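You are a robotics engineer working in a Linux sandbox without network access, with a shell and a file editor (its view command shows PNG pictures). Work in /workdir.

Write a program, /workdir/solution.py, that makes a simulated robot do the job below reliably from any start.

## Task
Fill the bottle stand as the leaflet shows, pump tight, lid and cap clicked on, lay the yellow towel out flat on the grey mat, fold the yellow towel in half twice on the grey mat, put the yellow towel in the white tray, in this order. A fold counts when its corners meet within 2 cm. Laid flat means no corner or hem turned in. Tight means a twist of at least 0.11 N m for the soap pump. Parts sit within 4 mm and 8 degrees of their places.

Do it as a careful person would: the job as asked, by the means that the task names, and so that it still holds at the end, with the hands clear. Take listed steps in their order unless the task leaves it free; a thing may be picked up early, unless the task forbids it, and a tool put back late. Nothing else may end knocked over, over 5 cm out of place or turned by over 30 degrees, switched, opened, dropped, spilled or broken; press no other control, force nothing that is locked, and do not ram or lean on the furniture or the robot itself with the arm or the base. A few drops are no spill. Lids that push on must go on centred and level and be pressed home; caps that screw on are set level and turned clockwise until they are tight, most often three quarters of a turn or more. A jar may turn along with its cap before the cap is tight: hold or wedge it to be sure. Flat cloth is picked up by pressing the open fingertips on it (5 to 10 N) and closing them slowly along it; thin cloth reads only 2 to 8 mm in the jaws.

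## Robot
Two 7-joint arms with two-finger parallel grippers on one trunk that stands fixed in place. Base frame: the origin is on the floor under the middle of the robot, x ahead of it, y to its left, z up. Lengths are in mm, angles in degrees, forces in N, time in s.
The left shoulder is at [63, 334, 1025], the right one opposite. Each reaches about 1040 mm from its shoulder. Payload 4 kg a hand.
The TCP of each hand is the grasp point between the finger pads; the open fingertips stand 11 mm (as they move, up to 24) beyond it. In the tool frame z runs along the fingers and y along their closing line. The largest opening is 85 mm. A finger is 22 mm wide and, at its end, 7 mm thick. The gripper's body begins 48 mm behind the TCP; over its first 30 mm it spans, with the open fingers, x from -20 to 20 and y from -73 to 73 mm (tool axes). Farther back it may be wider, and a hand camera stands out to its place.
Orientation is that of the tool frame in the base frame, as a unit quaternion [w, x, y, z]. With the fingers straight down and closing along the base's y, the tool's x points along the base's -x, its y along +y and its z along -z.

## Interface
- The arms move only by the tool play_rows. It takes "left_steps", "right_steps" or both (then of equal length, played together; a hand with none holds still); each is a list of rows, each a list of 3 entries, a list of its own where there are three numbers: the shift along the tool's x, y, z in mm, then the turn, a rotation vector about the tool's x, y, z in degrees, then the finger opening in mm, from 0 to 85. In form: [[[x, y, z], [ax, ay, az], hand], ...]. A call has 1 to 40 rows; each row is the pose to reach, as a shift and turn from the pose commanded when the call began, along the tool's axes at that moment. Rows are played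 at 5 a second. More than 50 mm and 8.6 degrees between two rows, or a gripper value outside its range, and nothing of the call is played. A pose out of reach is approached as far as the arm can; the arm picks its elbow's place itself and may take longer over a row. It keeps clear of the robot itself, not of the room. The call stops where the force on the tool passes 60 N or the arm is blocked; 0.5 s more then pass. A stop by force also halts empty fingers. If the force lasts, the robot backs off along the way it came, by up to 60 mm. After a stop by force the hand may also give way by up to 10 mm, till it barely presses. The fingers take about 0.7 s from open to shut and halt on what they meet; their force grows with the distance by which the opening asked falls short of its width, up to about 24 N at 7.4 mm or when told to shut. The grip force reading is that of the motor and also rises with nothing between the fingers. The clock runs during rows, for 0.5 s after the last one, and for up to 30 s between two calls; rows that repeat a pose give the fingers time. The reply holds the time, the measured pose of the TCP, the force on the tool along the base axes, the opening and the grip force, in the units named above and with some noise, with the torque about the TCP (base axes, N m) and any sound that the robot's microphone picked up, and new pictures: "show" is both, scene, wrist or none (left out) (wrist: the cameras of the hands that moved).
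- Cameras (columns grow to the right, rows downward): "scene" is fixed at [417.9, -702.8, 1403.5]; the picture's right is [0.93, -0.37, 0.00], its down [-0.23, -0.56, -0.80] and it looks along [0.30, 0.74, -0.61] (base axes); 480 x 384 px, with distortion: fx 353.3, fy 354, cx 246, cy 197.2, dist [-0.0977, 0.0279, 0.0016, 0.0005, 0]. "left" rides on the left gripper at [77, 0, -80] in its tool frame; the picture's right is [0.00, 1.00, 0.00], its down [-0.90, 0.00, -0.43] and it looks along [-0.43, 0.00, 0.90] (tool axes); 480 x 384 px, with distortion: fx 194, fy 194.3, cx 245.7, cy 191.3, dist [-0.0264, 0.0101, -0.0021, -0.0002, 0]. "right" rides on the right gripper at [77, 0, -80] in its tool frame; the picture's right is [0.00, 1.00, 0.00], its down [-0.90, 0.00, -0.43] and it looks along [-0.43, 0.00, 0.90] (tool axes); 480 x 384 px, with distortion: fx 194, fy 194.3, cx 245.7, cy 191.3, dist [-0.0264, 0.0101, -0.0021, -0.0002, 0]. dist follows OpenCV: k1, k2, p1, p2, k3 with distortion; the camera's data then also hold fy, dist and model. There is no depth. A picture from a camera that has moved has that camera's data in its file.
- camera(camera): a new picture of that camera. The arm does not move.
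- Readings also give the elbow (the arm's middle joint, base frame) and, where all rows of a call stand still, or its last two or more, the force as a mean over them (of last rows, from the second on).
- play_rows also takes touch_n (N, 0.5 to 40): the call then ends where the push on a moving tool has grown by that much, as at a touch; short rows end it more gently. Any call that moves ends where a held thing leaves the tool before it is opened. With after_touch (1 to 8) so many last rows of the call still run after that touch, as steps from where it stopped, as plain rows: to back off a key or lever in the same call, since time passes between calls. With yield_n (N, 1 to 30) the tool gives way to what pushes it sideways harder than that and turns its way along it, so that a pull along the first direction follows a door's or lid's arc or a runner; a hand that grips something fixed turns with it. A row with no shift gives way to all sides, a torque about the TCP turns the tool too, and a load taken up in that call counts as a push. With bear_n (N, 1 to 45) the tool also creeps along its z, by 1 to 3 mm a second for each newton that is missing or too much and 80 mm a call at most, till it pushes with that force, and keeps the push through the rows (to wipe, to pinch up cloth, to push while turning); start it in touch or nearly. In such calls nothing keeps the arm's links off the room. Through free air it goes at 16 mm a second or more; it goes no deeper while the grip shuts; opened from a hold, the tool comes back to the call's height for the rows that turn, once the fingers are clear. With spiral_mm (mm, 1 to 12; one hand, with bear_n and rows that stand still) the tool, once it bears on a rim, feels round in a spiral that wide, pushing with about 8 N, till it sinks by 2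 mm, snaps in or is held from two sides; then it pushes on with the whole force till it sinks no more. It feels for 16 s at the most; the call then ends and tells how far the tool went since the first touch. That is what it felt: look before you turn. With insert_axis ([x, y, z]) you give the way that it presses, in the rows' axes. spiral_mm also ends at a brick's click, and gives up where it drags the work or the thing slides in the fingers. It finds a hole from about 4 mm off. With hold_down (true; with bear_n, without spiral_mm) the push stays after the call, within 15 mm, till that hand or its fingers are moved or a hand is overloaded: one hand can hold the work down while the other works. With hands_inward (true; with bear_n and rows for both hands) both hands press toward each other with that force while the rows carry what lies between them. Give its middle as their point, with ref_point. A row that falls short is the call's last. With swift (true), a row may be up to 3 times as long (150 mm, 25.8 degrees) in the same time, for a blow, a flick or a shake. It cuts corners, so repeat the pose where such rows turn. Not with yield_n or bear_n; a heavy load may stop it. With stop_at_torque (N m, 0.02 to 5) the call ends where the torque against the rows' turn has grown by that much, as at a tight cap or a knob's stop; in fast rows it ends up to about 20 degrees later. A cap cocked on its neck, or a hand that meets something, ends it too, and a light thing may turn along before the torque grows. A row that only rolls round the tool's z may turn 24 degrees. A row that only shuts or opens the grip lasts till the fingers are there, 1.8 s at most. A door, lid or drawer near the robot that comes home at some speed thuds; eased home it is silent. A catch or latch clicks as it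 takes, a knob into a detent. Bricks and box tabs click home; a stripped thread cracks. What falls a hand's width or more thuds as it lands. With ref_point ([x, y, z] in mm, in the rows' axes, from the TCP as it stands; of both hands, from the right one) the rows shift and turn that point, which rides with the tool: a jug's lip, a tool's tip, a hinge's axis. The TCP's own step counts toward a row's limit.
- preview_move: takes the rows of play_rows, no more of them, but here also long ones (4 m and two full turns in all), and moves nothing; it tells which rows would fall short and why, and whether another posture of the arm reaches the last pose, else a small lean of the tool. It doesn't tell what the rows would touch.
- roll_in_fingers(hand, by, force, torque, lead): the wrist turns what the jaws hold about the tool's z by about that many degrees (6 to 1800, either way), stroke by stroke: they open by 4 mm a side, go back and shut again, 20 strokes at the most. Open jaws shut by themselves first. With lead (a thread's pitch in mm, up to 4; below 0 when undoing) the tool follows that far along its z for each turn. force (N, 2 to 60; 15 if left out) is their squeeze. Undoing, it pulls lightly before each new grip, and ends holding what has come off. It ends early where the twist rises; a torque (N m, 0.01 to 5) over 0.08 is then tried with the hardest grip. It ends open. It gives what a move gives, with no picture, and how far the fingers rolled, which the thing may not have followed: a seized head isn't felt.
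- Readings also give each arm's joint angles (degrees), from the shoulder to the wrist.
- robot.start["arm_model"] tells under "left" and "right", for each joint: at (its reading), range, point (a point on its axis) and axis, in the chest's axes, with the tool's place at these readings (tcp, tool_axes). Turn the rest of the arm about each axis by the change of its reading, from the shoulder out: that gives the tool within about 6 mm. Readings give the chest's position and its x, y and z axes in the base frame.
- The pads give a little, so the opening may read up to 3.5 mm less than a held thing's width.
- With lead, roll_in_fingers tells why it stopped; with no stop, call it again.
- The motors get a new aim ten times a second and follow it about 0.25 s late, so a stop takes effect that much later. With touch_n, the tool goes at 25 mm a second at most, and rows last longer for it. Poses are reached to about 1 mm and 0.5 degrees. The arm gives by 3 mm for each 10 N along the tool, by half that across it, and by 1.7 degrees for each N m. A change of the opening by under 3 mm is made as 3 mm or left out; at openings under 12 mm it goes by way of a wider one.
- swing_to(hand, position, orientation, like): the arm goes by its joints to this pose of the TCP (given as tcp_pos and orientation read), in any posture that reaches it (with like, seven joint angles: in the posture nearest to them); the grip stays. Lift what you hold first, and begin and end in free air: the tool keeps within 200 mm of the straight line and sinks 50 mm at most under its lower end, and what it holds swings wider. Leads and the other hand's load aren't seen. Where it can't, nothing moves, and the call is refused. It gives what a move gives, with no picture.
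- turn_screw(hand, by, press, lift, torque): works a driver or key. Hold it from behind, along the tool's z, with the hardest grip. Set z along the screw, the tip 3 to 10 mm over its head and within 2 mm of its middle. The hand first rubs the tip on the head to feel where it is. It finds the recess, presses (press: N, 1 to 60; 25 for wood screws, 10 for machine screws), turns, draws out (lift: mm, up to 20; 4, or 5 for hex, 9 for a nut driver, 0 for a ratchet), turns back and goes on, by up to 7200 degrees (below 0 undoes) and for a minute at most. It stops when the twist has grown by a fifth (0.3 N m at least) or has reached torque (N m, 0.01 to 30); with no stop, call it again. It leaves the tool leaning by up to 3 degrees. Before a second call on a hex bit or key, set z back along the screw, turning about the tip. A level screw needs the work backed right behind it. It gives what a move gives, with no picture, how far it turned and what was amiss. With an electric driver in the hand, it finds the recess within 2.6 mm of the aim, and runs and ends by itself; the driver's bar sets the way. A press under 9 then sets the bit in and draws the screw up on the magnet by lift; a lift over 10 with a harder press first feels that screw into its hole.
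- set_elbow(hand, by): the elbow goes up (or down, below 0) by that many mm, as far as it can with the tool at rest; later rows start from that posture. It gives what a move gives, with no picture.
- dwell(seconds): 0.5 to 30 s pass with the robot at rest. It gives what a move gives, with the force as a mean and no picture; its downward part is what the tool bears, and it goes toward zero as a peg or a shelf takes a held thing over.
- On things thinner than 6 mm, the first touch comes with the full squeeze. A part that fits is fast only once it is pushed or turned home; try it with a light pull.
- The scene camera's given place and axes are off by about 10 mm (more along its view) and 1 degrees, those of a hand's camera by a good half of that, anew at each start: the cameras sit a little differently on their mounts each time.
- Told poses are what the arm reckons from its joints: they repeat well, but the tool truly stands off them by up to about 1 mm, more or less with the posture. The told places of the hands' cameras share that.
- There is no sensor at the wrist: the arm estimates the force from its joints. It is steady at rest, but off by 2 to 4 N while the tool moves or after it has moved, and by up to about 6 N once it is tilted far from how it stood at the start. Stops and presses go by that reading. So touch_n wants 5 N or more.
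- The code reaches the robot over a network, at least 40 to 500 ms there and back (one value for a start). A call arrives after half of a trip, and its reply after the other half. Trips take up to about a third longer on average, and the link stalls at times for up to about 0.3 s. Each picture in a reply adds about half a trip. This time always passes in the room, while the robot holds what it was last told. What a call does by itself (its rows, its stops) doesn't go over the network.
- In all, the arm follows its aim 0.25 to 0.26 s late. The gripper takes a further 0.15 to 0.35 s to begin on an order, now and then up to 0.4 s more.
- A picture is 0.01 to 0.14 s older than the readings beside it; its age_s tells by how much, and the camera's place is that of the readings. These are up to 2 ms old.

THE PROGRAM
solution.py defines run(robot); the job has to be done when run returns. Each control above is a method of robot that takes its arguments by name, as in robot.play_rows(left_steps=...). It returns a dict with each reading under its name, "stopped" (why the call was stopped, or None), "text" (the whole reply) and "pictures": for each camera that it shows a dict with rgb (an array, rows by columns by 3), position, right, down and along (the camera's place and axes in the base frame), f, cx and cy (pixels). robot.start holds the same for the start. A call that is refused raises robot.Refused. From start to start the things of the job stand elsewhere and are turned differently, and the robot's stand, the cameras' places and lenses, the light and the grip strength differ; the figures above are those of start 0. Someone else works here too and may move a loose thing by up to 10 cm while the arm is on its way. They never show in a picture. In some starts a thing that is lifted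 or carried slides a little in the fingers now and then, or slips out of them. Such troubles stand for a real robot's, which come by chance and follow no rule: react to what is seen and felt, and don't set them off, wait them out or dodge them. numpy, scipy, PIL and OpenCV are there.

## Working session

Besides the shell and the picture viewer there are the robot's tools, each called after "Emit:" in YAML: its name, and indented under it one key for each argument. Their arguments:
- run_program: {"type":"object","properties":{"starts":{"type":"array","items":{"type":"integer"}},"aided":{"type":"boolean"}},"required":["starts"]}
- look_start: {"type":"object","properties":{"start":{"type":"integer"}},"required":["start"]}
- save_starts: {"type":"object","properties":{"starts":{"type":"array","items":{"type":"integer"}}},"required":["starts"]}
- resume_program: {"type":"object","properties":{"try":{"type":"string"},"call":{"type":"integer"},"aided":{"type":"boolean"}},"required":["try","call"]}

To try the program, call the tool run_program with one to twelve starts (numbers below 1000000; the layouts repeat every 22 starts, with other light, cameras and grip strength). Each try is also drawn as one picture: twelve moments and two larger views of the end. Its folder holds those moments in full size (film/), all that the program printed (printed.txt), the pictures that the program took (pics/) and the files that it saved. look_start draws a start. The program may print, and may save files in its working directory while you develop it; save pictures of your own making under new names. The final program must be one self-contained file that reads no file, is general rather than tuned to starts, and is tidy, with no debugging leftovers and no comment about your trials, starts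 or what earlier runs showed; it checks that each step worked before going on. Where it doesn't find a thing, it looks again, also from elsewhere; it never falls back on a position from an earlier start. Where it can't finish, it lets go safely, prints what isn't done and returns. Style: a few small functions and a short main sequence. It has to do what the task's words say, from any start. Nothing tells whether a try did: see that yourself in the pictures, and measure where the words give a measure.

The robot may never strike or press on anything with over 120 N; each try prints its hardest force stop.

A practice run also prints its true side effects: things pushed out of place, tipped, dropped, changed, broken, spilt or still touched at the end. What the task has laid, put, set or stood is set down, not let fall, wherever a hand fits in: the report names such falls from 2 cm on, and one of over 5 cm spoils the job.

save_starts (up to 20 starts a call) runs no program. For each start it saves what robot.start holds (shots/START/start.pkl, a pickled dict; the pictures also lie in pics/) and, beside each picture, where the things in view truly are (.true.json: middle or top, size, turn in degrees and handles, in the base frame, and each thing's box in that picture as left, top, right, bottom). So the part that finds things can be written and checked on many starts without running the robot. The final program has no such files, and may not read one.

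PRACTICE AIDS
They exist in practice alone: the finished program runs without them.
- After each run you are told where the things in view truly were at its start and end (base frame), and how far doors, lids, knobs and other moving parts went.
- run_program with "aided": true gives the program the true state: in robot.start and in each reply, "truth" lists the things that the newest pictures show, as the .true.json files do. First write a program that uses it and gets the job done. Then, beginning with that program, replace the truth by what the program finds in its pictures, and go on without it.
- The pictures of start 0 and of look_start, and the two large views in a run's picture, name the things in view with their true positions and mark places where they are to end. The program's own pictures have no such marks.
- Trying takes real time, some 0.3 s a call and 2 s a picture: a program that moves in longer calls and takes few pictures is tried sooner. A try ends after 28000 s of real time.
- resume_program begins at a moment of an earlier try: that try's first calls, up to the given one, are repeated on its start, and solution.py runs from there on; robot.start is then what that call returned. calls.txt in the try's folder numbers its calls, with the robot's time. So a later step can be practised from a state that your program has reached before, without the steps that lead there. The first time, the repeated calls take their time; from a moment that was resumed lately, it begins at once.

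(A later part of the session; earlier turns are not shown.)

```bash
cd /workdir; sed -n 1,420p dev/m_towel.py
```

```text
# ---------------------------------------------------------------- the towel

HEM_EDGE, PLAIN_EDGE, SIDE = 292.0, 312.0, 302.0
AREA = HEM_EDGE * PLAIN_EDGE
PIXEL, MAP_REACH = 2.0, 640
YELLOW = colour((255, 300), (0.7, 9), (30, 999))
Corner = namedtuple("Corner", "p inward hem score")
Edge = namedtuple("Edge", "ends inward score slack")
Pinch = namedtuple("Pinch", "point axes opening sweep thick most")
ONE_LAYER = 4.6
HALVED_INSET, FOLDED_INSET = (2.7, 1.2), (0.1, 2.0)
OVERLAY = np.array([(2, 0.5), (14, 5)])
TRAIL = 130
PATIENCE, GRACE = 1700, 700


def reddish(rgb):
    return rgb[..., 0] > 135


def crossing(p, way, other, other_way):
    """Where two lines meet."""
    return p + way * np.linalg.lstsq(np.c_[way, -other_way], other - p, rcond=None)[0][0]


class Cloth:
    """The towel's outline as the views show it on a map, and the corners and edges on it."""

    def __init__(self, views, plane, tray):
        self.plane, grid = plane, plane.grid(MAP_REACH, PIXEL)
        yellow, bright = (np.fmin.reduce([view.votes(grid, test) for view in views]) for test in (YELLOW, reddish))
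        self.yellow, unseen = ndimage.binary_opening(yellow > 0), np.isnan(yellow)
        hems = (bright > 0) & (ndimage.distance_transform_edt(~self.yellow) < 8.5) & (abs(tray.local(grid)[..., :2]).max(-1) > 128)
        disc = cv2.getStructuringElement(cv2.MORPH_ELLIPSE, (11, 11))
        cloth = cv2.morphologyEx((self.yellow | hems).astype(np.uint8), cv2.MORPH_CLOSE, disc)
        ring = max(cv2.findContours(cloth, cv2.RETR_EXTERNAL, cv2.CHAIN_APPROX_NONE)[0], key=cv2.contourArea, default=None)
        self.area = 0.0 if ring is None else cv2.contourArea(ring) * PIXEL ** 2
        self.whole, self.corners = False, []
        if self.area > 3000:
            columns, rows = ring[:, 0].T
            self.whole = ndimage.binary_dilation(unseen, iterations=2)[rows, columns].mean() < 0.02
            points = grid[np.r_[rows, rows[0]], np.r_[columns, columns[0]]]
            run = np.r_[0, np.cumsum(norm(np.diff(points, axis=0)))]
            self.ring = np.stack([np.interp(np.arange(0, run[-1], PIXEL), run, c) for c in points.T], -1)
            self.middle = grid[cv2.drawContours(np.zeros_like(cloth), [ring], 0, 1, -1) > 0].mean(0)
            self.corners = sorted(self.find_corners(), key=lambda corner: -corner.score)

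    def cells(self, points):
        return tuple(np.clip((self.plane.local(points)[..., :2] + MAP_REACH) / PIXEL, 0, len(self.yellow) - 1).round().astype(int).T)

    def find_corners(self):
        """Bends of the outline; the towel's own corners are square and sharp, with the white hem along one arm."""
        ring = self.ring
        back, ahead = (unit(np.roll(ring, shift, 0) - ring) for shift in (15, -15))
        bend = np.where(np.cross(ahead, back)[:, 2] > 0, (back * ahead).sum(1), -1)
        for k in np.nonzero((bend > -0.7) & (bend == ndimage.maximum_filter1d(bend, 25, mode="wrap")))[0]:
            arms = [ring[(k + side * np.arange(4, 26)) % len(ring)] for side in (1, -1)]
            ways = [unit(arm[11:].mean(0) - arm[:11].mean(0)) for arm in arms]
            p = crossing(arms[0].mean(0), ways[0], arms[1].mean(0), ways[1])
            white = [1 - min(self.yellow[self.cells(arm[6:] + depth * side * cross(UP, way))].mean() for depth in (5, 9, 12))
                     for arm, way, side in zip(arms, ways, (1, -1))]
            score = 1 - abs(angle_between(*ways) - 90) / 45 - norm(p - ring[k]) / 30 - 0.5 * (1 - abs(white[0] - white[1]))
            yield Corner(p if norm(p - ring[k]) < 12 else ring[k], unit(back[k] + ahead[k]), ways[np.argmax(white)], score)

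    def edges(self):
        """Straight stretches of the outline; the towel's own edges run along its stripes or square to them."""
        ring, smooth = self.ring, ndimage.gaussian_filter(self.yellow.astype(np.float32), 1.5)
        slope = (ndimage.sobel(smooth, 0) + 1j * ndimage.sobel(smooth, 1)) * np.exp(1j * np.radians(heading(self.plane.R[:, 0])))
        bends = [norm(ring[:, :2] - p).argmin() for p in cv2.approxPolyDP(ring[:, None, :2].astype(np.float32), 5, True)[:, 0]]
        edges = []
        for first, last in product(bends, repeat=2):
            piece = np.roll(ring, -first, 0)[:(last - first) % len(ring) + 1]
            inward = cross(UP, level(piece[-1] - piece[0]))
            if 175 < norm(piece[-1] - piece[0]) < 340 and abs((piece - piece[0]) @ inward).max() < 17:
                band = piece[8:-8] + np.arange(9, 26, 2)[:, None, None] * inward
                stripes = slope[self.cells(band)] * np.exp(-1j * np.radians(heading(inward)))
                square = (abs(stripes) ** 2 * np.cos(4 * np.angle(stripes))).sum() / ((abs(stripes) ** 2).sum() + 10)
                corners = [next((corner for corner in self.corners if norm(corner.p - p) < 18), Corner(p, 0, 0, 0))
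                           for p in piece[[0, -1]]]
                ends = np.array([corner.p for corner in corners])
                length, doubtful = norm(ends[1] - ends[0]), sum(corner.score < 0.3 for corner in corners)
                score = min(1, length / SIDE) + 0.6 * (square - 1) + 0.3 * sum(max(0, corner.score) for corner in corners)
                if score > 0.35:
                    edges.append(Edge(ends, inward, score - 0.7 * doubtful, 45 if doubtful else self.length(*corners) - length))
        return [edge for edge in edges if not any(other.score > edge.score and other.inward @ edge.inward > 0.9 for other in edges)]

    def length(self, first, second):
        """The length that the towel's edge has between two of its corners."""
        way = unit(second.p - first.p)
        return HEM_EDGE if abs(first.hem @ way) + abs(second.hem @ way) > 1 else PLAIN_EDGE

    def bounds(self, quad):
        """The four corners of the outline, whose sides should run about as those of the given ones do."""
        course = unit(np.roll(self.ring, -3, 0) - np.roll(self.ring, 3, 0))
        twist = wrap(np.angle(((course @ (1, 1j, 0)) ** 4).sum(), deg=True) / 4 - heading(quad[1] - quad[0]), 90)
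        quad, lines = self.middle + (quad - quad.mean(0)) @ turn(twist * UP).T, []
        for k in range(4):
            side = frame((quad[k - 1] + quad[k]) / 2, heading(quad[k] - quad[k - 1]))
            along, across, _ = side.local(self.ring).T
            near = (abs(along) < 0.4 * norm(quad[k] - quad[k - 1])) & (abs(across) < 50) & (abs(course @ side.R[:, 0]) > 0.8)
            slope, offset = np.polyfit(along[near], across[near], 1) if near.sum() > 10 else (0, 0)
            lines.append((side.at(0, offset), side.R @ (1, slope, 0)))
        return np.array([crossing(*lines[k], *lines[(k + 1) % 4]) for k in range(4)])

    def sides(self):
        """The four corners in turn and what each side lacks of its length, if the towel shows four and nearly all its area."""
        corners = sorted(self.corners[:4], key=lambda corner: heading(corner.p - self.middle))
        if len(corners) < 4 or min(corner.score for corner in corners) < 0.2 or self.area < 0.95 * AREA:
            return None, None
        short = [self.length(corners[k - 1], corners[k]) - norm(corners[k].p - corners[k - 1].p) for k in range(4)]
        log('FLAT', np.array(short), norm(corners[0].p - corners[2].p) - norm(corners[1].p - corners[3].p), self.area / AREA)
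        return np.array([corner.p for corner in corners]), np.array(short)


def layer_corners(view, corner, first, second, inset):
    """The top layer's corner in a close view, and those of lower layers that peep out; the two ways run inward along its edges."""
    steps = np.arange(-40.0, 76.0, 0.7)
    grid = corner + steps[:, None, None] * first + steps[:, None] * second
    red, green, blue = np.moveaxis(np.log(view.colours(grid) + 4), -1, 0)
    warm = ndimage.gaussian_filter(green - blue, 1)
    least = max(np.median(np.append(warm[warm < 0.1], 0)) + 0.045, 0.08)
    tinted = ndimage.binary_opening((warm > least) & (red > np.log(49)), np.ones((3, 3)))
    if not 0.1 < tinted.mean() < 0.9:
        raise Trouble("the towel has moved")
    glare = (cv2.morphologyEx(tinted.astype(np.uint8), cv2.MORPH_CLOSE, np.ones((17, 17))) > 0) & (red > np.median(red[tinted]) - 0.1)
    parts = ndimage.label(tinted | glare)[0]
    cloth = parts == np.bincount(parts[parts > 0]).argmax()
    shade = red + 0.055 * np.minimum(red - blue, 1.4) - 0.5 * ~cloth

    def edge(shade, start):
        """The first darkening on the way out, on lines from the start on: its place and slope."""
        smooth = ndimage.gaussian_filter(shade, (0.8, 2.5))
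        drop = np.roll(smooth, -3, 0) - np.roll(smooth, 2, 0)
        lines = np.nonzero((steps > start + 4) & (steps < start + 26))[0]
        peaks = (drop > 0.1) & (drop >= ndimage.maximum_filter1d(drop, 5, 0)) & (steps[:, None] < 50)
        places = steps[len(steps) - 1 - peaks[::-1, lines].argmax(0)]
        slope = np.clip(stats.theilslopes(places, steps[lines])[0], -0.25, 0.25)
        return np.median(places - slope * (steps[lines] - start)), slope

    u = 30
    for _ in range(3):
        v, side_slope = edge(shade.T, u)
        u, front_slope = edge(shade, v)
    du, dv = steps[:, None] - u, steps - v
    lower = []
    for out, along in ((front_slope * dv - du, dv), (side_slope * du - dv, du)):
        strip = ndimage.binary_opening(cloth & (out > 1.5), np.ones((4, 4))) & (along < 34)
        tip = np.unravel_index(np.where(strip, du + dv, np.inf).argmin(), strip.shape)
        if strip.any() and (out[tip] > 9 or np.broadcast_to(along, strip.shape)[tip] < 20):
            lower.append(grid[tip] + 0.7 * (first + second))
    return corner + (u + inset[0]) * first + (v + inset[1]) * second, sorted(lower, key=lambda p: p @ (first + second))


def tips_at(point, R, opening=0):
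    """The place of the TCP that has the fingertips astride a point, their lowest edge at its height."""
    return point - tip_length(opening) * R[:, 2] + (9 * abs(R[2, 0]) + abs(R[2, 1]) * opening / 2) * UP


def slant_for(opening, thick, most):
    """The slant that has the outer finger on the mat while the inner one is on cloth so thick."""
    return min(most, np.degrees(np.arcsin(thick / (opening + 7))))


def pinch_at(hand, point, azimuth, opening=44, sweep=0 * UP, thick=0, most=0):
    """A pinch with the camera toward the azimuth that leans that way as little as the arm's reach allows."""
    for tilt in sorted(range(-40, 57, 4), key=abs):
        R = lean(heading(sweep), slant_for(opening, thick, most)) @ aim(azimuth, tilt)
        if min(hand.ease(tips_at(point + rise * UP, R), R, 38) for rise in (0, 30)) > 0.2:
            break
    return Pinch(point + 9 * np.clip(8 * R[2, 0], -1, 1) * at_height(R[:, 0], 0), R, opening, sweep, thick, most)


def pinch_across(hand, point, inward, side, opening=44, thick=0, most=0):
    """A pinch in which the inner finger pins the cloth at the point while the outer one sweeps its edge up against it."""
    return pinch_at(hand, point - opening / 2 * inward, heading(inward) + side, opening, opening / 2 * inward, thick, most)


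def held_way(hand, steps):
    """Poses of the tool that take pinched cloth through points, each with about the given axes."""
    return [(tips_at(point, R), R) for point, R in ((point, hand.within_reach(point + 30 * UP, axes)) for point, axes in steps)]


def arc(start, end, apex):
    """Points on the way of an edge that is folded over."""
    return [start + (end - start) * share + rise * apex * UP
            for share, rise in ((0.1, 0.5), (0.35, 1), (0.6, 1), (0.88, 0.5), (1, 0))]


def halved(quad):
    """The corners that bound a cloth once its first two are laid on the other two; those come first."""
    a, b, c, d = quad
    return np.array([d, c, (b + c) / 2, (a + d) / 2])


def promising(ahead, aside, leeway):
    """Whether a top layer that lies so lets all four corners meet after the second fold."""
    return abs(ahead - OVERLAY[0]).max() < 12 + leeway and aside[0] > 6 - 2 * leeway and -4 - leeway < aside[0] - aside[1] < 20 + leeway


def free_edge(half):
    """The edge between the first two corners that bound the halved towel."""
    ends = half[:2] if cross(half[1] - half[0], half[3] - half[0])[2] > 0 else half[1::-1]
    return Edge(ends, cross(UP, level(ends[1] - ends[0])), 3, 0)


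def descent(end, way, length, drag):
    """Points on the way of hanging cloth that is laid down backward and drawn taut."""
    return [end + (length * ahead + drag * rest) * way + (length * rise + 7) * UP for ahead, rest, rise in (
        (1, 1, 1.07), (0.7, 0.8, 0.87), (0.4, 0.55, 0.66), (0.16, 0.35, 0.38), (0.03, 0.25, 0.14), (0, 0, 0.03), (0, 0, 0))]


def hung_way(hand, pinch, down, twist):
    """Poses of the tool that lift pinched cloth clear, turn it and lay it down along a descent."""
    start, azimuth = pinch.point + pinch.sweep, heading(pinch.axes[:, 0])
    steps = [(start + (down[0] - start) * (share, share, share ** 0.6), share) for share in (0.15, 0.4, 0.7, 1)] + [(p, 1) for p in down]
    return held_way(hand, [(p, aim(azimuth + share * twist)) for p, share in steps])


def trailed(start, way, end, last_way):
    """Points on a curve that sets out one way and arrives another, each with the turn of a cloth that trails behind."""
    span, tail, course = norm(end - start), start - TRAIL * way, []
    for share in np.linspace(0, 1, 15)[1:]:
        p = sum(weight * share ** k * (1 - share) ** (3 - k) * q for k, (weight, q) in enumerate(
            zip((1, 3, 3, 1), (start, start + 0.25 * span * way, end - 0.55 * span * last_way, end))))
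        tail = p - TRAIL * level(p - tail)
        course.append((p, wrap(heading(p - tail) - heading(way))))
    return course


class Laundry:
    """The towel and its tray. A plan is {hand: (pinch, way)}."""

    def __init__(self, rig, mat, things):
        self.rig, self.mat, self.top = rig, mat, mat.p[2]
        self.side = np.sign(mat.local(things[0].p)[1])
        self.spot = frame(mat.p + 18 * level(rig.other(rig.nearest(mat.p)).shoulder - mat.p), heading(mat.R[:, 0]))
        self.where = mat.at(150, -260 * self.side)
        self.tray = Thing("white tray", [(block((-115, 115), (-115, 115), (21, 25)), WHITE)], sides=4)
        self.walls = Body([Solid(block((111, 115), (-115, 115), (0, 25)) @ turn(a * UP)) for a in range(0, 360, 90)])
        self.obstacles = [*things, self.walls, leaflet(mat.at(200, 205 * self.side), mat.R)]
        for hand in rig.hands:
            outward = np.sign(hand.shoulder[1]) * max(35, np.sign(hand.shoulder[1]) * hand.bearing(mat.p) + 25)
            hand.rest = hand.shoulder + 400 * toward(outward) + 10 * UP, aim(outward, 10)
        self.half, self.quarter, self.cloth, self.span, self.latest, self.flaws = None, None, None, SIDE, [], []
        self.aims, self.begun = np.array([(-5.5, 7.5), (20.5, 7.5)]), rig.reply["time_s"]
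        self.find_tray()

    def time_left(self):
        return self.begun + PATIENCE - self.rig.reply["time_s"]

    def demand(self, holds, flaw):
        """Makes trouble of a flaw while there is time to mend it; later it is only noted."""
        if not holds and self.time_left() > 0:
            raise Trouble(flaw)
        self.flaws += [] if holds else [flaw]

    def stow(self, *hands):
        for hand in hands:
            if norm(hand.p - hand.rest[0]) > 20:
                self.rig.fly(hand, *hand.rest, 85, self.top + 190)

    def views(self, target, above=330):
        hand = self.rig.nearest(target)
        self.stow(self.rig.other(hand))
        self.latest = [look(hand, target, hand.bearing(target) + side, 70, above, self.top + HEADROOM) for side in (-30, 30)]
        return self.latest

    def see(self, height=3, above=330):
        """The towel, from where it was last, else from other places."""
        if self.time_left() < -GRACE:
            raise TimeUp("it took too long")
        places = [self.mat.at(0, 0), self.mat.at(100, -330 * self.side), self.mat.at(-100, -350 * self.side), self.mat.at(200, 0)]
        for place in places + places:
            self.cloth = Cloth(self.views(self.where, above), frame(self.mat.p + height * UP, heading(self.mat.R[:, 0])), self.tray)
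            self.where, above = at_height(self.cloth.middle, self.top) if self.cloth.area > 3000 else place, 360
            if self.cloth.whole:
                report_seen(self, self.cloth)
                return self.cloth
        raise Trouble("the towel is not to be seen")

    def find_tray(self):
        """Makes sure of the tray in the latest views, or else looks for it."""
        tray, spread = self.tray, [10, 10, 0.01, 0.01, 0.01, 5]
        if tray.p is None or fit(tray, self.latest, spread, reaches=(6, 3, 2))[0] < 0.5:
            for target in self.mat.at(np.array([-80, 80, -80]), np.array([-350, -420, -520]) * self.side):
                rests = [(R, self.top - MAT_THICKNESS) for R, _ in tray.rests(0)]
                if find(tray, self.views(target), frame(target, 0).grid(400, 6.0), rests, [], spread, (10, 4, 2)) > 0.3:
                    break
            else:
                raise Trouble("the white tray is not to be seen")
        self.walls.p, self.walls.R = tray.p, tray.R
        report_tray(self)

    def close_view(self, hand, point):
        return look(hand, point, hand.bearing(point), 15, 200, self.top + 105)

    def close_corner(self, hand, corner):
        """A corner of the outline as a close view shows it."""
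        cloth = Cloth([self.close_view(hand, corner)], frame(self.mat.p + 3 * UP, heading(self.mat.R[:, 0])), self.tray)
        if cloth.area < 3000 or norm(cloth.ring - corner).min() > 30:
            raise Trouble("the towel has moved")
        return min((found.p for found in cloth.corners if norm(found.p - corner) < 20), key=lambda p: norm(p - corner), default=corner)

    def layers(self, quad, k, height, inset):
        """The top layer's corner and those that peep out below it, at one of the corners that bound the folded towel."""
        hand = self.rig.nearest(quad[k])
        self.stow(self.rig.other(hand))
        ways = level(quad[3 - k] - quad[k]), level(quad[1 - k] - quad[k])
        return layer_corners(self.close_view(hand, quad[k]), at_height(quad[k], self.top + height), *ways, inset)

    # Handling

    def rate(self, plan, apart=True):
        """How well the arms can follow a plan: 1 is with ease, under 0 not at all."""
        poses = {hand: [(tips_at(at_height(pinch.point, self.top + 3), pinch.axes, pinch.opening), pinch.axes), *way]
                 for hand, (pinch, way) in plan.items()}
        scores = [4 * hand.ease(p, R, 25) for hand in plan for p, R in poses[hand]]
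        if min(scores) > 0:
            for hand, (pinch, _) in plan.items():
                swept = pinch.point + np.linspace(-0.5, 0.5, 9)[:, None] * pinch.opening * pinch.axes[:, 1]
                points = np.concatenate([swept, *(hand_points(p, R, 10 if k else pinch.opening) for k, (p, R) in enumerate(poses[hand]))])
                scores += [(body.gap(points) - 4) / 20 for body in self.obstacles]
            for pair in zip(*(poses.get(hand, repeat(hand.rest)) for hand in self.rig.hands)) if apart else []:
                scores.append((cdist(*(hand.spine(*pose) for hand, pose in zip(self.rig.hands, pair))).min() - 120) / 60)
                if norm(pair[0][0] - pair[1][0]) < 400:
                    scores.append((cdist(*(hand_points(*pose, 44) for pose in pair)).min() - 30) / 60)
        tilt = max(angle_between(R[:, 2], -UP) for hand in plan for _, R in (poses[hand][0], poses[hand][-1]))
        return min(scores) if min(scores) <= 0 else min(0.4, *scores) * (1 - tilt / 100)

    def slide_fingers(self, hand, pinch, start, end):
        """Rows that shut or open the fingers from one width to another about the inner one, the outer one keeping down on the mat."""
        inner = np.sign(pinch.sweep @ pinch.axes[:, 1])

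        def tip(R, width):
            return inner * width / 2 * R[:, 1] + bool(pinch.thick) * tip_length(width) * R[:, 2]

        steps = int(abs(end - start) / 6 + 1) if pinch.thick else 4 if inner else 1
        widths = np.linspace(start, end, steps + 1)[1:] if pinch.thick or not inner else start * np.array([0.78, 0.56, 0.34, 0])
        slants = [slant_for(width, pinch.thick, pinch.most) - np.degrees(np.arcsin(inner * hand.R[2, 1])) for width in widths]
        axes = [lean(heading(inner * hand.R[:, 1]), np.clip(slant, -8 * k, 8 * k)) @ hand.R for k, slant in enumerate(slants, 1)]
        rows = [(hand.p + tip(hand.R, start) - tip(R, width), R, width * (width > max(12, pinch.thick)))
                for R, width in zip(axes, widths)]
        return rows + rows[-1:] * (3 if inner else 1)

    def nip(self, pinches, force=8, height=3):
        """Presses the open fingers on the cloth, shuts them and lifts a little."""
        self.rig.follow({hand: [(tips_at(point + height * UP, R, opening), R, None)]
                         for hand, (point, R, opening, *_) in pinches.items()}, step=15)
        for hand, pinch in pinches.items():
            rows = [(hand.p, hand.R, pinch.opening)] * int(3 + height / 5) + self.slide_fingers(hand, pinch, pinch.opening, pinch.thick)
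            self.rig.play({hand: rows}, bear_n=force, insert_axis=(-UP @ hand.R).tolist())
            log('SHUT', (hand.p + tip_length(hand.read("width")) * hand.R[:, 2])[2] - self.top, np.degrees(np.arcsin(hand.R[2, 1])), hand.read("width"))
        ways = {hand: UP + bool(pinch.thick) * level(pinch.sweep) / 4 for hand, pinch in pinches.items()}
        self.rig.play({hand: [(hand.p + lift * way, hand.R, 0) for lift in (8, 16, 16)] for hand, way in ways.items()})
        log('PINCH', {hand.name: float(hand.read("width")) for hand in pinches})

    def pinch(self, plan, force=8, height=3):
        """Takes the hands to the cloth and pinches it; tells the least that one of them holds."""
        rig = self.rig
        self.stow(*(hand for hand in rig.hands
                    if hand not in plan or len(plan) > 1 and norm(hand.p - plan[rig.other(hand)][0].point) < 350))
        for hand, ((point, R, opening, *_), _) in plan.items():
            rig.fly(hand, tips_at(point + 45 * UP, R, opening), R, opening, self.top + 170)
        self.nip({hand: pinch for hand, (pinch, _) in plan.items()}, force, height)
        return min(hand.read("width") for hand in plan)

    def grab(self, plan, most):
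        """Pinches the cloth for a lift; a hand that holds too little or too much tries again with another opening or slant."""
        self.pinch(plan)
        for hand, (pinch, _) in plan.items():
            for _ in range(3):
                thin = hand.read("width") <= 2
                if not thin and hand.read("width") < most:
                    break
                if pinch.sweep.any():
                    slant = min(0, pinch.most + (2 if thin else -2))
                    axes = lean(heading(pinch.sweep), slant - pinch.most) @ pinch.axes
                    pinch = pinch._replace(axes=axes, most=slant, opening=pinch.opening + 6 * thin)
                else:
                    pinch = pinch._replace(opening=max(28, pinch.opening + (9 if thin else -8)))
                self.rig.play({hand: [(hand.p - 8 * UP, hand.R, pinch.opening)] * 4})
                self.rig.go(hand, tips_at(pinch.point + 40 * UP, pinch.axes, pinch.opening), pinch.axes, step=15)
                self.nip({hand: pinch})
        if min(hand.read("width") for hand in plan) < 2:
            raise Trouble("the fingers missed the towel")

    def carry(self, ways):
        self.rig.follow({hand: [(p, R, 0) for p, R in way] for hand, way in ways.items()}, step=28)
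        log('HELD', {hand.name: (float(hand.read("width")), hand.read("ft_force").tolist()) for hand in ways})
        if min(hand.read("width") for hand in ways) < 1.5:
            raise Trouble("the towel has slipped out of the fingers")

    def release(self, plan, opening, away=0 * UP):
        """Opens the fingers, low over the table, and draws them off the cloth; raised hands first go back."""
        if min(hand.p[2] for hand in plan) > self.top + 70:
            back = {hand: [(*way[0], None), (at_height(way[0][0], self.top + 60), None, None)] for hand, (_, way) in plan.items()}
            self.rig.play(self.rig.tracks(back, 28.0, 7.0))
        self.rig.play({hand: [(hand.p + abs(hand.R[2, 1]) * opening / 2 * UP, hand.R, opening)] * 5 for hand in plan})
        if len(plan) > 1 and away.any():
            shares = 0.33, 0.67, 1, 1, 1, 1
            self.rig.play({hand: [(hand.p + share * 23 * away, hand.R, opening + share * 46) for share in shares] for hand in plan})
            return self.withdraw(plan, away, ((6, 20), (12, 45), (12, 70)))
        self.withdraw(plan, away)

    def withdraw(self, hands, away=0 * UP, steps=((15, 2), (35, 7), (45, 35), (45, 70))):
        ways = {hand: [hand.p + run * away + rise * UP for run, rise in steps] for hand in hands}
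        ways = {hand: [(p, hand.within_reach(p, hand.R), None) for p in way] for hand, way in ways.items()}
        self.rig.play(self.rig.tracks(ways, 40.0, 7.0))

    # Laying out

    def lay_plan(self, edge, way, hands, doubled):
        """Lifts the towel by both ends of an edge and lays it down so that it reaches out that way from the hands."""
        start, twist = frame(edge.ends.mean(0), heading(edge.inward)), wrap(heading(way) - heading(edge.inward))
        down = descent(self.spot.p - SIDE / 2 * way, way, SIDE - 30, 30)
        steps = [(start.p + (down[0] - start.p) * (0.25, 0.25, 0.4), 0.2), (start.p + (down[0] - start.p) * (0.6, 0.6, 0.8), 0.6),
                 *((p, 1) for p in down)]
```

```bash
cd /workdir; sed -n 420,800p dev/m_towel.py
```

```text
        @lru_cache(None)
        def part(number, side):
            hand, aside, azimuth = hands[number], start.local(edge.ends[number])[1], heading(edge.inward) + side
            across, sideways, along = abs(side) == 90, doubled and side % 180 == 0, -np.sign(aside) * start.R[:, 1]
            depth, inset = (34, 16) if across else (24, 40) if sideways else (26, 26)
            held = np.array([depth, aside - np.sign(aside) * inset, 0])
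            if across:
                pinch = pinch_across(hand, start.place(held), edge.inward, side, most=-3 * doubled)
            elif sideways:
                pinch = pinch_across(hand, start.place(held), along, azimuth - heading(along), 50, most=-2.7)
            else:
                pinch = pinch_at(hand, start.place(held), azimuth)
            poses = [(p + turn(share * twist * UP) @ start.R @ held, aim(azimuth + share * twist)) for p, share in steps]
            plan = {hand: (pinch, held_way(hand, poses))}
            return plan if self.rate(plan, False) > 0.03 else None

        cost = {90: 0.5 * doubled, -90: 0.5 * doubled + 0.1, -45: 1, 135: 1.1, 45: 2, -135: 2.1,
                0: 2.6 * (not doubled), 180: 2.6 * (not doubled) + 0.1}
        for sides in sorted(product(cost, repeat=2), key=lambda sides: cost[sides[0]] + cost[sides[1]]):
            parts = part(0, sides[0]), part(1, -sides[1])
            if all(parts) and self.rate({**parts[0], **parts[1]}) > 0.03:
                return {**parts[0], **parts[1]}
        return None

    def drag_plan(self, corner, hand, aside, deeper, peel):
        """Draws the towel by a corner across the mat, lifting it clear first where it lies in the way."""
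        end, way = self.spot.at(-122, 122 * self.side), self.spot.R @ unit([1, -self.side, 0])
        point, twist = corner.p + (36 + deeper) * corner.inward, wrap(heading(way) - heading(corner.inward))
        if peel:
            pinch = pinch_across(hand, point + 14 * corner.inward, corner.inward, aside, 56)
        else:
            pinch = pinch_at(hand, point, hand.bearing(point) + aside, 48)
        if (point - end) @ way < 250 or abs(twist) > 80:
            return {hand: (pinch, hung_way(hand, pinch, descent(end, way, 390, 0), 0))}
        steps = [(point + 30 * UP, 0), (point + (end - point) * 0.4 + 105 * UP, 7),
                 (end + 8 * way + 45 * UP, 11), (end - 8 * way + 25 * UP, 11), (end + 9 * UP, 11)]
        return {hand: (pinch, held_way(hand, [(p, aim(heading(pinch.axes[:, 0]) + turned)) for p, turned in steps]))}

    def choices(self, cloth, known, peel):
        """Ways to open the towel out: their worth, the places that they take hold of, the slack between those, and how to plan them."""
        on_mat = abs(self.mat.local(cloth.middle)[:2]).max() < 230
        for edge, azimuth in product(known + cloth.edges() if on_mat else [], range(0, 360, 90)):
            way = self.spot.R @ toward(azimuth)
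            twist, first = angle_between(way, edge.inward), cross(UP, unit(way + edge.inward))
            hands = sorted(self.rig.hands, key=lambda hand: -hand.shoulder @ first)
            if twist < 105:
                worth = 1 + edge.score - twist / 600 + 0.1 * way @ self.spot.R[:, 0]
                yield worth, edge.ends, edge.slack, partial(self.lay_plan, edge, way, hands, peel)
        for corner, hand, aside, deeper in product(cloth.corners, self.rig.hands, (0, 45, -45, 90, -90), (0, 12, 24, 36)):
            toward_mat = 0 if on_mat else 0.4 * corner.inward @ self.spot.R @ unit([1, -self.side, 0])
            worth = corner.score + toward_mat - abs(aside) / 600 - deeper / 150 - norm(corner.p - hand.shoulder) / 4000
            yield worth, [corner.p], 0, partial(self.drag_plan, corner, hand, aside, deeper, False)
            if peel and abs(aside) == 90 and not deeper:
                yield worth + 0.4, [corner.p], 0, partial(self.drag_plan, corner, hand, aside, deeper, True)

    def lay(self, plan, slack):
        """Lifts the pinched edge, draws it taut, lets it stop swinging and lays the towel down."""
        self.carry({hand: way[:3] for hand, (_, way) in plan.items()})
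        first, second = plan
        apart, slack = level(first.p - second.p), np.clip(slack + 3, 0, 45)
        taut = {hand: [(hand.p + side * slack / 2 * apart, None, 0)] + [(None, None, 0)] * 4 for hand, side in zip(plan, (1, -1))}
        self.rig.play(self.rig.tracks(taut, 3.0, 7.0), touch_n=5)
        log('STRETCH', slack, [(hand.p - way[2][0]).round().tolist() for hand, (_, way) in plan.items()], [hand.read("ft_force").tolist() for hand in plan])
        self.carry({hand: [(p + ((hand.p - way[2][0]) @ apart) * apart, R) for p, R in way[3:]] for hand, (_, way) in plan.items()})

    def lift_flap(self, slant):
        """Takes the upper layers of the twice folded towel by their free edge and lays it out halved; tells if it had hold."""
        quarter, plans = self.cloth.bounds(self.quarter), []
        inward = level(quarter[3] - quarter[0])
        for hand, side, azimuth in product(self.rig.hands, (90, -90), range(0, 360, 90)):
            way = self.spot.R @ toward(azimuth)
            pinch = pinch_across(hand, quarter[:2].mean(0) + 42 * inward, inward, side, 52, most=slant)
            twist = wrap(heading(way) - heading(inward))
            plan = {hand: (pinch, hung_way(hand, pinch, descent(self.spot.p - 115 * way, way, 265, 20), twist))}
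            own = turn(twist * UP) @ level(quarter[0] - quarter[1])
            laid = np.array([self.spot.p + 75 * across * own + 150 * along * way
                             for across, along in ((1, -1), (1, 1), (-1, 1), (-1, -1))])
            plans.append((self.rate(plan) - 0.1 * own @ self.spot.R[:, 0] - abs(twist) / 3000, plan, laid))
        _, plan, laid = max(plans, key=itemgetter(0))
        log('PLAN unfold', 0, self.rate(plan), [h.name for h in plan], [c[:2].round().tolist() for c in laid[:2]])
        held = 0
        with suppress(Trouble):
            held = self.pinch(plan, 6, 16)
            if held > ONE_LAYER:
                self.half, self.quarter, self.where = laid, halved(laid[[1, 2, 3, 0]]), self.spot.p
                self.carry({hand: way for hand, (_, way) in plan.items()})
        self.release(plan, 44)
        return held > ONE_LAYER

    def unfold(self):
        """Looks at the towel and undoes its second fold, if it has one."""
        slant = -3.5
        for _ in range(4):
            if self.see().area > 0.35 * AREA or self.quarter is None:
                return
            slant += -0.7 if self.lift_flap(slant) else 1.2
        self.see()

    def open_out(self, cloth, known, liked, spurned, peel):
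        """Does the best of the moves that open the towel out; gives where the hands let go of it, if it worked, and took it."""
        def rank(choice):
            marks = [(0.3, q) for q in spurned] + [(-0.5, q) for q in liked]
            return sum(cost for p in choice[1] for cost, q in marks if norm(p - q) < 60) - choice[0]

        for _, places, slack, make in sorted(self.choices(cloth, known, peel), key=rank):
            plan = make()
            if plan and self.rate(plan) > 0.03:
                break
        else:
            raise Trouble("no corner of the towel is within reach")
        log('PLAN', 'lay' if len(plan) > 1 else 'drag', 0, self.rate(plan), [p[:2].round().tolist() for p in places],
            [(h.name, round(heading(pinch.axes[:, 0])), bool(pinch.sweep.any()), way[-1][0].round().tolist()) for h, (pinch, way) in plan.items()])
        ends = []
        try:
            self.grab(plan, ONE_LAYER if peel else 9)
            self.where = self.spot.p
            if len(plan) > 1:
                self.lay(plan, slack)
            else:
                self.carry({hand: way for hand, (_, way) in plan.items()})
            ends = [at_height(way[-1][0], self.top) for _, way in plan.values()]
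        except Trouble as trouble:
            print(f"Trying again: {trouble}.")
            log('TROUBLE', trouble)
        self.release(plan, 44)
        return ends, list(places)

    def flatten(self):
        """Lays the towel out on the mat till all of it is seen to lie flat there, handy for folding; gives its corners."""
        self.unfold()
        spurned, ends, area, stuck = [], [], 0, False
        for attempt in range(24):
            cloth = self.see() if attempt else self.cloth
            doubled, liked = self.half is not None and 0.38 < cloth.area / AREA < 0.62, ()
            known, self.half, self.quarter = [free_edge(cloth.bounds(self.half))] if doubled else [], None, None
            quad, short = cloth.sides()
            if quad is not None:
                skew = norm(quad[0] - quad[2]) - norm(quad[1] - quad[3])
                if short.max() < 13 + attempt / 2 and abs(skew) < 45 and abs(self.mat.local(quad)[:, :2]).max() < 193 + attempt:
                    ways = [np.roll(quad[::step], k, 0) for k, step in product(range(4), (1, -1))]
                    worth, quad = max(((self.first_fold(turned)[0], turned) for turned in ways), key=itemgetter(0))
                    if worth > -0.1 - 0.04 * attempt:
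                        return quad
                    log('UNHANDY', worth)
                elif short.max() > 13 and area > 0.94 * cloth.area:
                    liked = quad[[short.argmax() - 1, short.argmax()]]
            if ends and cloth.area < area + 3000 and not doubled:
                spurned, stuck = spurned[-4:] + ends, stuck or cloth.area < 0.77 * AREA
            elif ends:
                spurned = []
            ends, places = self.open_out(cloth, known, liked, spurned, doubled or stuck and cloth.area < 0.77 * AREA)
            area, spurned = cloth.area * bool(ends), spurned if ends else spurned[-8:] + places + places
            if doubled and len(ends) > 1 and attempt < 3:
                self.half = np.array([*ends, *(p + 150 * level(self.spot.p - np.mean(ends, 0)) for p in ends[::-1])])
        raise Trouble("the towel does not lie flat")

    # Folding

    def fold_plans(self, hand, start, end, depth, apex, opening, thick, first, slant):
        """Ways for a hand to pinch across the edge at the start and to lay that edge down at the end, the fingers turning with it."""
        way = level(end - start)
        for side in 90, -90:
            pinch = pinch_across(hand, start + depth * way, way, side, opening, thick, first)
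            upright = aim(heading(way) + side, np.degrees(np.arcsin(pinch.axes[2, 0])))
            axes = [lean(heading(way), first - share * (first + slant)) @ upright for share in (0, 0.25, 0.6, 0.9, 1)]
            held = pinch.point + pinch.sweep
            goal = held + end - start - (2 * depth - slant / 8) * way
            across = hand.within_reach(goal + 30 * UP, axes[-1])[:, 0]
            yield pinch, held_way(hand, zip(arc(held, goal - 28 * bool(thick) * across[2] * abs(across[2]) * level(across), apex), axes))

    def first_fold(self, quad, offsets=(0 * UP, 0 * UP)):
        """The best plan that lays the first two corners on the other two, each off by its offset, and its worth."""
        a, b, c, d = quad
        inset, way = 16 * level(b - a), level(c + d - a - b)
        plans = [dict(zip(self.rig.hands, pair)) for pair in product(*(
            list(self.fold_plans(hand, start + side * inset, end + side * inset + offset + 14 * UP, 34, 90, 44, 0, 0, 0))
            for hand, start, end, side, offset in zip(self.rig.hands, (a, b), (d, c), (1, -1), offsets)))]
        return max(((self.rate(plan) * (1.2 + 0.2 * way @ self.spot.R[:, 0]), plan) for plan in plans), key=itemgetter(0))

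    def second_fold(self, half):
        """The best plan that lays the first corner of the halved towel on the second, and its worth."""
        a, b, c, d = half
        inset = 72 * level(c + d - a - b)
        plans = [(first + slant / 2, {hand: part}) for hand, first, slant in product(self.rig.hands, (30, 21, 13), (15, 0))
                 for part in self.fold_plans(hand, a + inset, b + inset + 22 * UP, 43, 100, 57, 8.5, first, slant)]
        return max(((self.rate(plan) * (slant / 38) ** 2 * (1 - abs(pinch.axes[2, 0])) ** 3, plan)
                    for slant, plan in plans for pinch, _ in plan.values()), key=itemgetter(0))

    def fold(self, plan, least, opening, height):
        hand, (pinch, _) = next(iter(plan.items()))
        log('PLAN fold', self.rate(plan), heading(pinch.sweep), [(h.name, round(heading(p.axes[:, 0])), round(angle_between(p.axes[:, 2], -UP)), p.most, round(angle_between(w[-1][1][:, 2], -UP))) for h, (p, w) in plan.items()])
        try:
            if self.pinch(plan, 8, height) < least:
                raise Trouble("the fingers missed a layer of the towel")
            self.carry({hand: way for hand, (_, way) in plan.items()})
        finally:
            self.release(plan, opening, level(pinch.sweep) * (norm(hand.p - pinch.point) > 100))

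    def fold_once(self):
        """Lays the towel out and folds it with both hands; gives the corners that should now bound it, the next to be moved first.

        The top layer is set off toward the other corner: it lies inside the second fold, where its way round is shorter.
        """
        quad = self.flatten()
        for k in 3, 2, 0, 1:
            hand = self.rig.hands[k in (1, 2)]
            quad[k] = self.close_corner(hand if hand.mount.any() else self.rig.other(hand), quad[k])
        order = max(([0, 1, 2, 3], [1, 0, 3, 2]), key=lambda order: self.second_fold(halved(quad)[order])[0])
        half = halved(quad)[order]
        offsets = self.aims.T @ np.array([level(half[0] - half[3]), level(half[1] - half[0])])
        report_before(self, self.aims)
        self.fold(self.first_fold(quad, offsets[order[:2]])[1], 2.7, 24, 3)
        self.half, self.where = half, half.mean(0)
        return half

    def halves(self, half):
        """The corners that bound the halved towel, the lower layer's two, and how far the top layer's lie ahead and aside."""
        cloth = self.see(8)
        if not 0.45 < cloth.area / AREA < 0.6:
            raise Trouble("the towel does not lie halved")
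        seen, axes = cloth.bounds(half), np.array([level(half[0] - half[3]), level(half[1] - half[0])])
        layers = [self.layers(seen, k, 10, HALVED_INSET) for k in (0, 1)]
        hidden = half[:2] + np.array([(-2.5, -1), (8, -0.5)]) @ axes
        lower = np.array([next((p for p in peeping if norm((p - guess)[:2]) < 12), guess) for (_, peeping), guess in zip(layers, hidden)])
        ahead, aside = ((np.array([top for top, _ in layers]) - lower) @ axes.T).T
        excess = 2 * (norm(seen[:2] - seen[:1:-1]) - norm(half[:2] - half[:1:-1]))
        return seen, lower, np.where((excess > 12) & (ahead > 0), np.maximum(ahead, excess), ahead), aside

    def halve(self):
        """Folds the towel once, anew till its corners meet; gives the corners for the second fold and the two that it will cover."""
        for attempt in range(7):
            try:
                half = self.fold_once()
                seen, lower, ahead, aside = self.halves(half)
                report_half(self, half, seen, ahead, aside)
                self.aims -= np.clip([ahead, aside] - OVERLAY, -8, 8) * [[0.25], [0.5]]
                self.demand(np.hypot(ahead, aside).max() < 19, "the corners of the first fold do not meet")
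                if attempt < 4 and self.time_left() > 200 and not promising(ahead, aside, attempt):
                    raise Trouble("the first fold leaves too little play for the second")
                axes = np.array([level(half[0] - half[3]), level(half[1] - half[0])])
                goal = lower[1] + ((ahead[1] - ahead[0]) / 2 + 1.5, aside.mean() - 8) @ axes
                return np.array([lower[0], goal, *seen[2:]]), [lower[1], lower[1] + (ahead[1] + 1.5, aside[1] + 1) @ axes]
            except Trouble as trouble:
                print(f"Trying again: {trouble}.")
                log('TROUBLE', trouble)
        raise Trouble("the first fold does not come out right")

    def fold_twice(self, limit):
        """Folds the towel once with both hands and again with one."""
        half, covered = self.halve()
        half[:, 2] = self.top + 8
        self.span = norm(half[1] - half[0])
        report_before(self, 0)
        self.fold(self.second_fold(half)[1], 6, 28, 6)
        self.half = None
        self.follow(halved(half[[0, 3, 2, 1]]))
        self.check_corners(limit, covered)

    def follow(self, quarter):
        """Finds the twice folded towel about where these corners should bound it; the first is its own."""
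        self.quarter, self.where = quarter, at_height(quarter.mean(0), self.top)
        cloth = self.see(14, 280)
        if not 0.15 < cloth.area / AREA < 0.33:
            raise Trouble("the towel does not lie folded")
        self.quarter = cloth.bounds(quarter)
        self.demand(cdist(self.quarter[:, :2], cloth.ring[:, :2]).min(1).max() < 20, "a corner of the folded towel is turned in")

    def check_corners(self, limit, covered=()):
        """Makes sure that the corners meet. Where it is not known, the bottom layer has the length that the top one leaves."""
        top, lower = self.layers(self.quarter, 0, 16, FOLDED_INSET)
        if not covered:
            way = level(self.quarter[0] - self.quarter[3])
            reach = (top - self.layers(self.quarter, 3, 10, (0, 0))[0]) @ way
            covered = [top - max(0, 2 * reach - self.span) * way]
        corners = np.array([top, *lower, *covered])[:, :2]
        report_quarter(self, [top, *lower, *covered])
        self.demand(cdist(corners, corners).max() < limit, "the corners of the second fold do not meet")

    # Putting away

    def slide(self, goal, twist):
        """Presses on the folded towel and slides it to a place, turning it, if it can, so as to ease the top layer outward."""
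        quarter, plans = self.quarter, []
        middle, sense = at_height(quarter.mean(0), self.top + 10), np.sign(cross(quarter[0] - quarter[1], quarter[0] - quarter[3])[2])
        angles = [angle for angle in twist + np.array([-360, 0, 360]) if abs(angle) < 220]
        for hand, azimuth, angle in product(self.rig.hands, range(0, 360, 30), angles):
            steps = [(middle + (at_height(goal, middle[2]) - middle) * min(1, 1.4 * share), aim(azimuth + angle * share ** 1.3))
                     for share in np.linspace(0, 1, 7)[1:]]
            way = [(tips_at(p, R, 70), R) for p, R in ((p, hand.within_reach(p + 40 * UP, R)) for p, R in steps)]
            plan = {hand: (pinch_at(hand, middle, azimuth, 70), way)}
            plans.append((self.rate(plan) - max(abs(R[2, 1]) for _, R in way) + 0.1 * sense * np.sign(angle), plan, angle))
        _, plan, angle = max(plans, key=itemgetter(0))
        (hand, (pinch, way)), = plan.items()
        log('PLAN slide', self.rate(plan), hand.name, round(heading(pinch.axes[:, 0])), round(angle_between(pinch.axes[:, 2], -UP)), round(angle), sense, [round(angle_between(R[:, 2], -UP)) for _, R in way])
        self.stow(self.rig.other(hand))
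        self.rig.fly(hand, tips_at(pinch.point + 50 * UP, pinch.axes, 70), pinch.axes, 70, self.top + 170)
        self.rig.go(hand, tips_at(pinch.point + 8 * UP, pinch.axes, 70), step=15)
        self.rig.press(hand, 7)
        sunk = hand.p[2] - tips_at(pinch.point, pinch.axes, 70)[2]
        rows = self.rig.tracks({hand: [(p + sunk * UP, R, None) for p, R in way + way[-1:]]}, 20.0, 7.0)
        self.rig.play(rows, bear_n=7, insert_axis=(-UP @ hand.R).tolist())
        self.withdraw(plan)
        self.follow(goal + (quarter - quarter.mean(0)) @ turn(0.87 * angle * UP).T)

    def handle(self):
        """Where to take the folded towel, near the corner where all its layers join, and the way to pull it."""
        _, crease_end, heart, spine_end = self.quarter
        point = at_height(heart + 42 * (level(spine_end - heart) + level(crease_end - heart)), self.top + 7)
        return point, level(point - self.quarter.mean(0))

    def line_up(self):
        """Slides the folded towel to the side of the mat, its handle toward the tray."""
        goal = self.mat.at(40, -70 * self.side)
        for attempt in range(3):
            self.find_tray()
            twist = wrap(heading(self.tray.p - goal) - heading(self.handle()[1]))
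            if attempt == 2 or abs(twist) < 20 and norm((self.quarter.mean(0) - goal)[:2]) < 45:
                return
            self.slide(goal, twist)
            report_quarter(self, None)

    def lift_plans(self):
        """Plans that trail the folded towel by its handle over the rim, along a diagonal of the tray, each with its twist."""
        point, pull = self.handle()
        diagonal = max((self.tray.R @ toward(azimuth) for azimuth in range(45, 360, 90)), key=lambda way: way @ (self.tray.p - point))
        end = at_height(self.tray.p + ((point - self.quarter.mean(0)) @ pull + 4) * diagonal, self.top + 7)
        course = min((trailed(point, pull, end, turn(beyond * UP) @ diagonal) for beyond in range(-30, 31, 10)),
                     key=lambda course: abs(wrap(heading(pull) + course[-1][1] - heading(diagonal))))
        for hand, side in product(self.rig.hands, (0, 180)):
            steps = [(p + min(90, 15 + norm(p - point), 0.9 * norm(p - end)) * UP, aim(heading(pull) + side + twist))
                     for p, twist in course]
            yield {hand: (pinch_at(hand, point, heading(pull) + side, 85), held_way(hand, steps))}, course[-1][1]

    def put_away(self):
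        """Lays the folded towel in the tray."""
        for _ in range(3):
            self.line_up()
            plan, twist = max(self.lift_plans(), key=lambda found: self.rate(found[0]))
            (hand, (_, way)), = plan.items()
            log('PLAN tray', self.rate(plan), hand.name, round(heading(plan[hand][0].axes[:, 0])), round(angle_between(plan[hand][0].axes[:, 2], -UP)), round(twist), way[-1][0].round().tolist())
            if self.pinch(plan, 10, 10) > 3:
                break
            self.release(plan, 85)
            self.follow(self.quarter)
        else:
            raise Trouble("the fingers missed the folded towel")
        try:
            self.carry({hand: way})
            self.rig.press(hand, 6)
            self.rig.play({hand: [(hand.p, hand.R, 85)] * 7}, bear_n=6, insert_axis=(-UP @ hand.R).tolist())
            self.withdraw(plan)
        except Trouble:
            self.release(plan, 85)
            raise
        self.follow(self.tray.p + (self.quarter - self.quarter.mean(0)) @ turn(twist * UP).T)
        self.find_tray()
        if abs(self.tray.local(self.quarter)[:, :2]).max() > 113:
            raise Trouble("the towel does not lie inside the tray")

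    def do_towel(self):
        """Folds the towel and puts it away, all over again where its corners are seen not to meet."""
        for attempt in range(9):
            self.flaws, limit = [], min(20, 19 + attempt / 4)
            try:
                self.fold_twice(limit + 1.5)
                self.put_away()
                self.check_corners(limit)
                break
            except Trouble as trouble:
                self.flaws = [str(trouble)]
                print(f"Trying again: {trouble}.")
                log('TROUBLE', trouble); report_pass(self)
        if self.flaws:
            raise Trouble(self.flaws[0])
```

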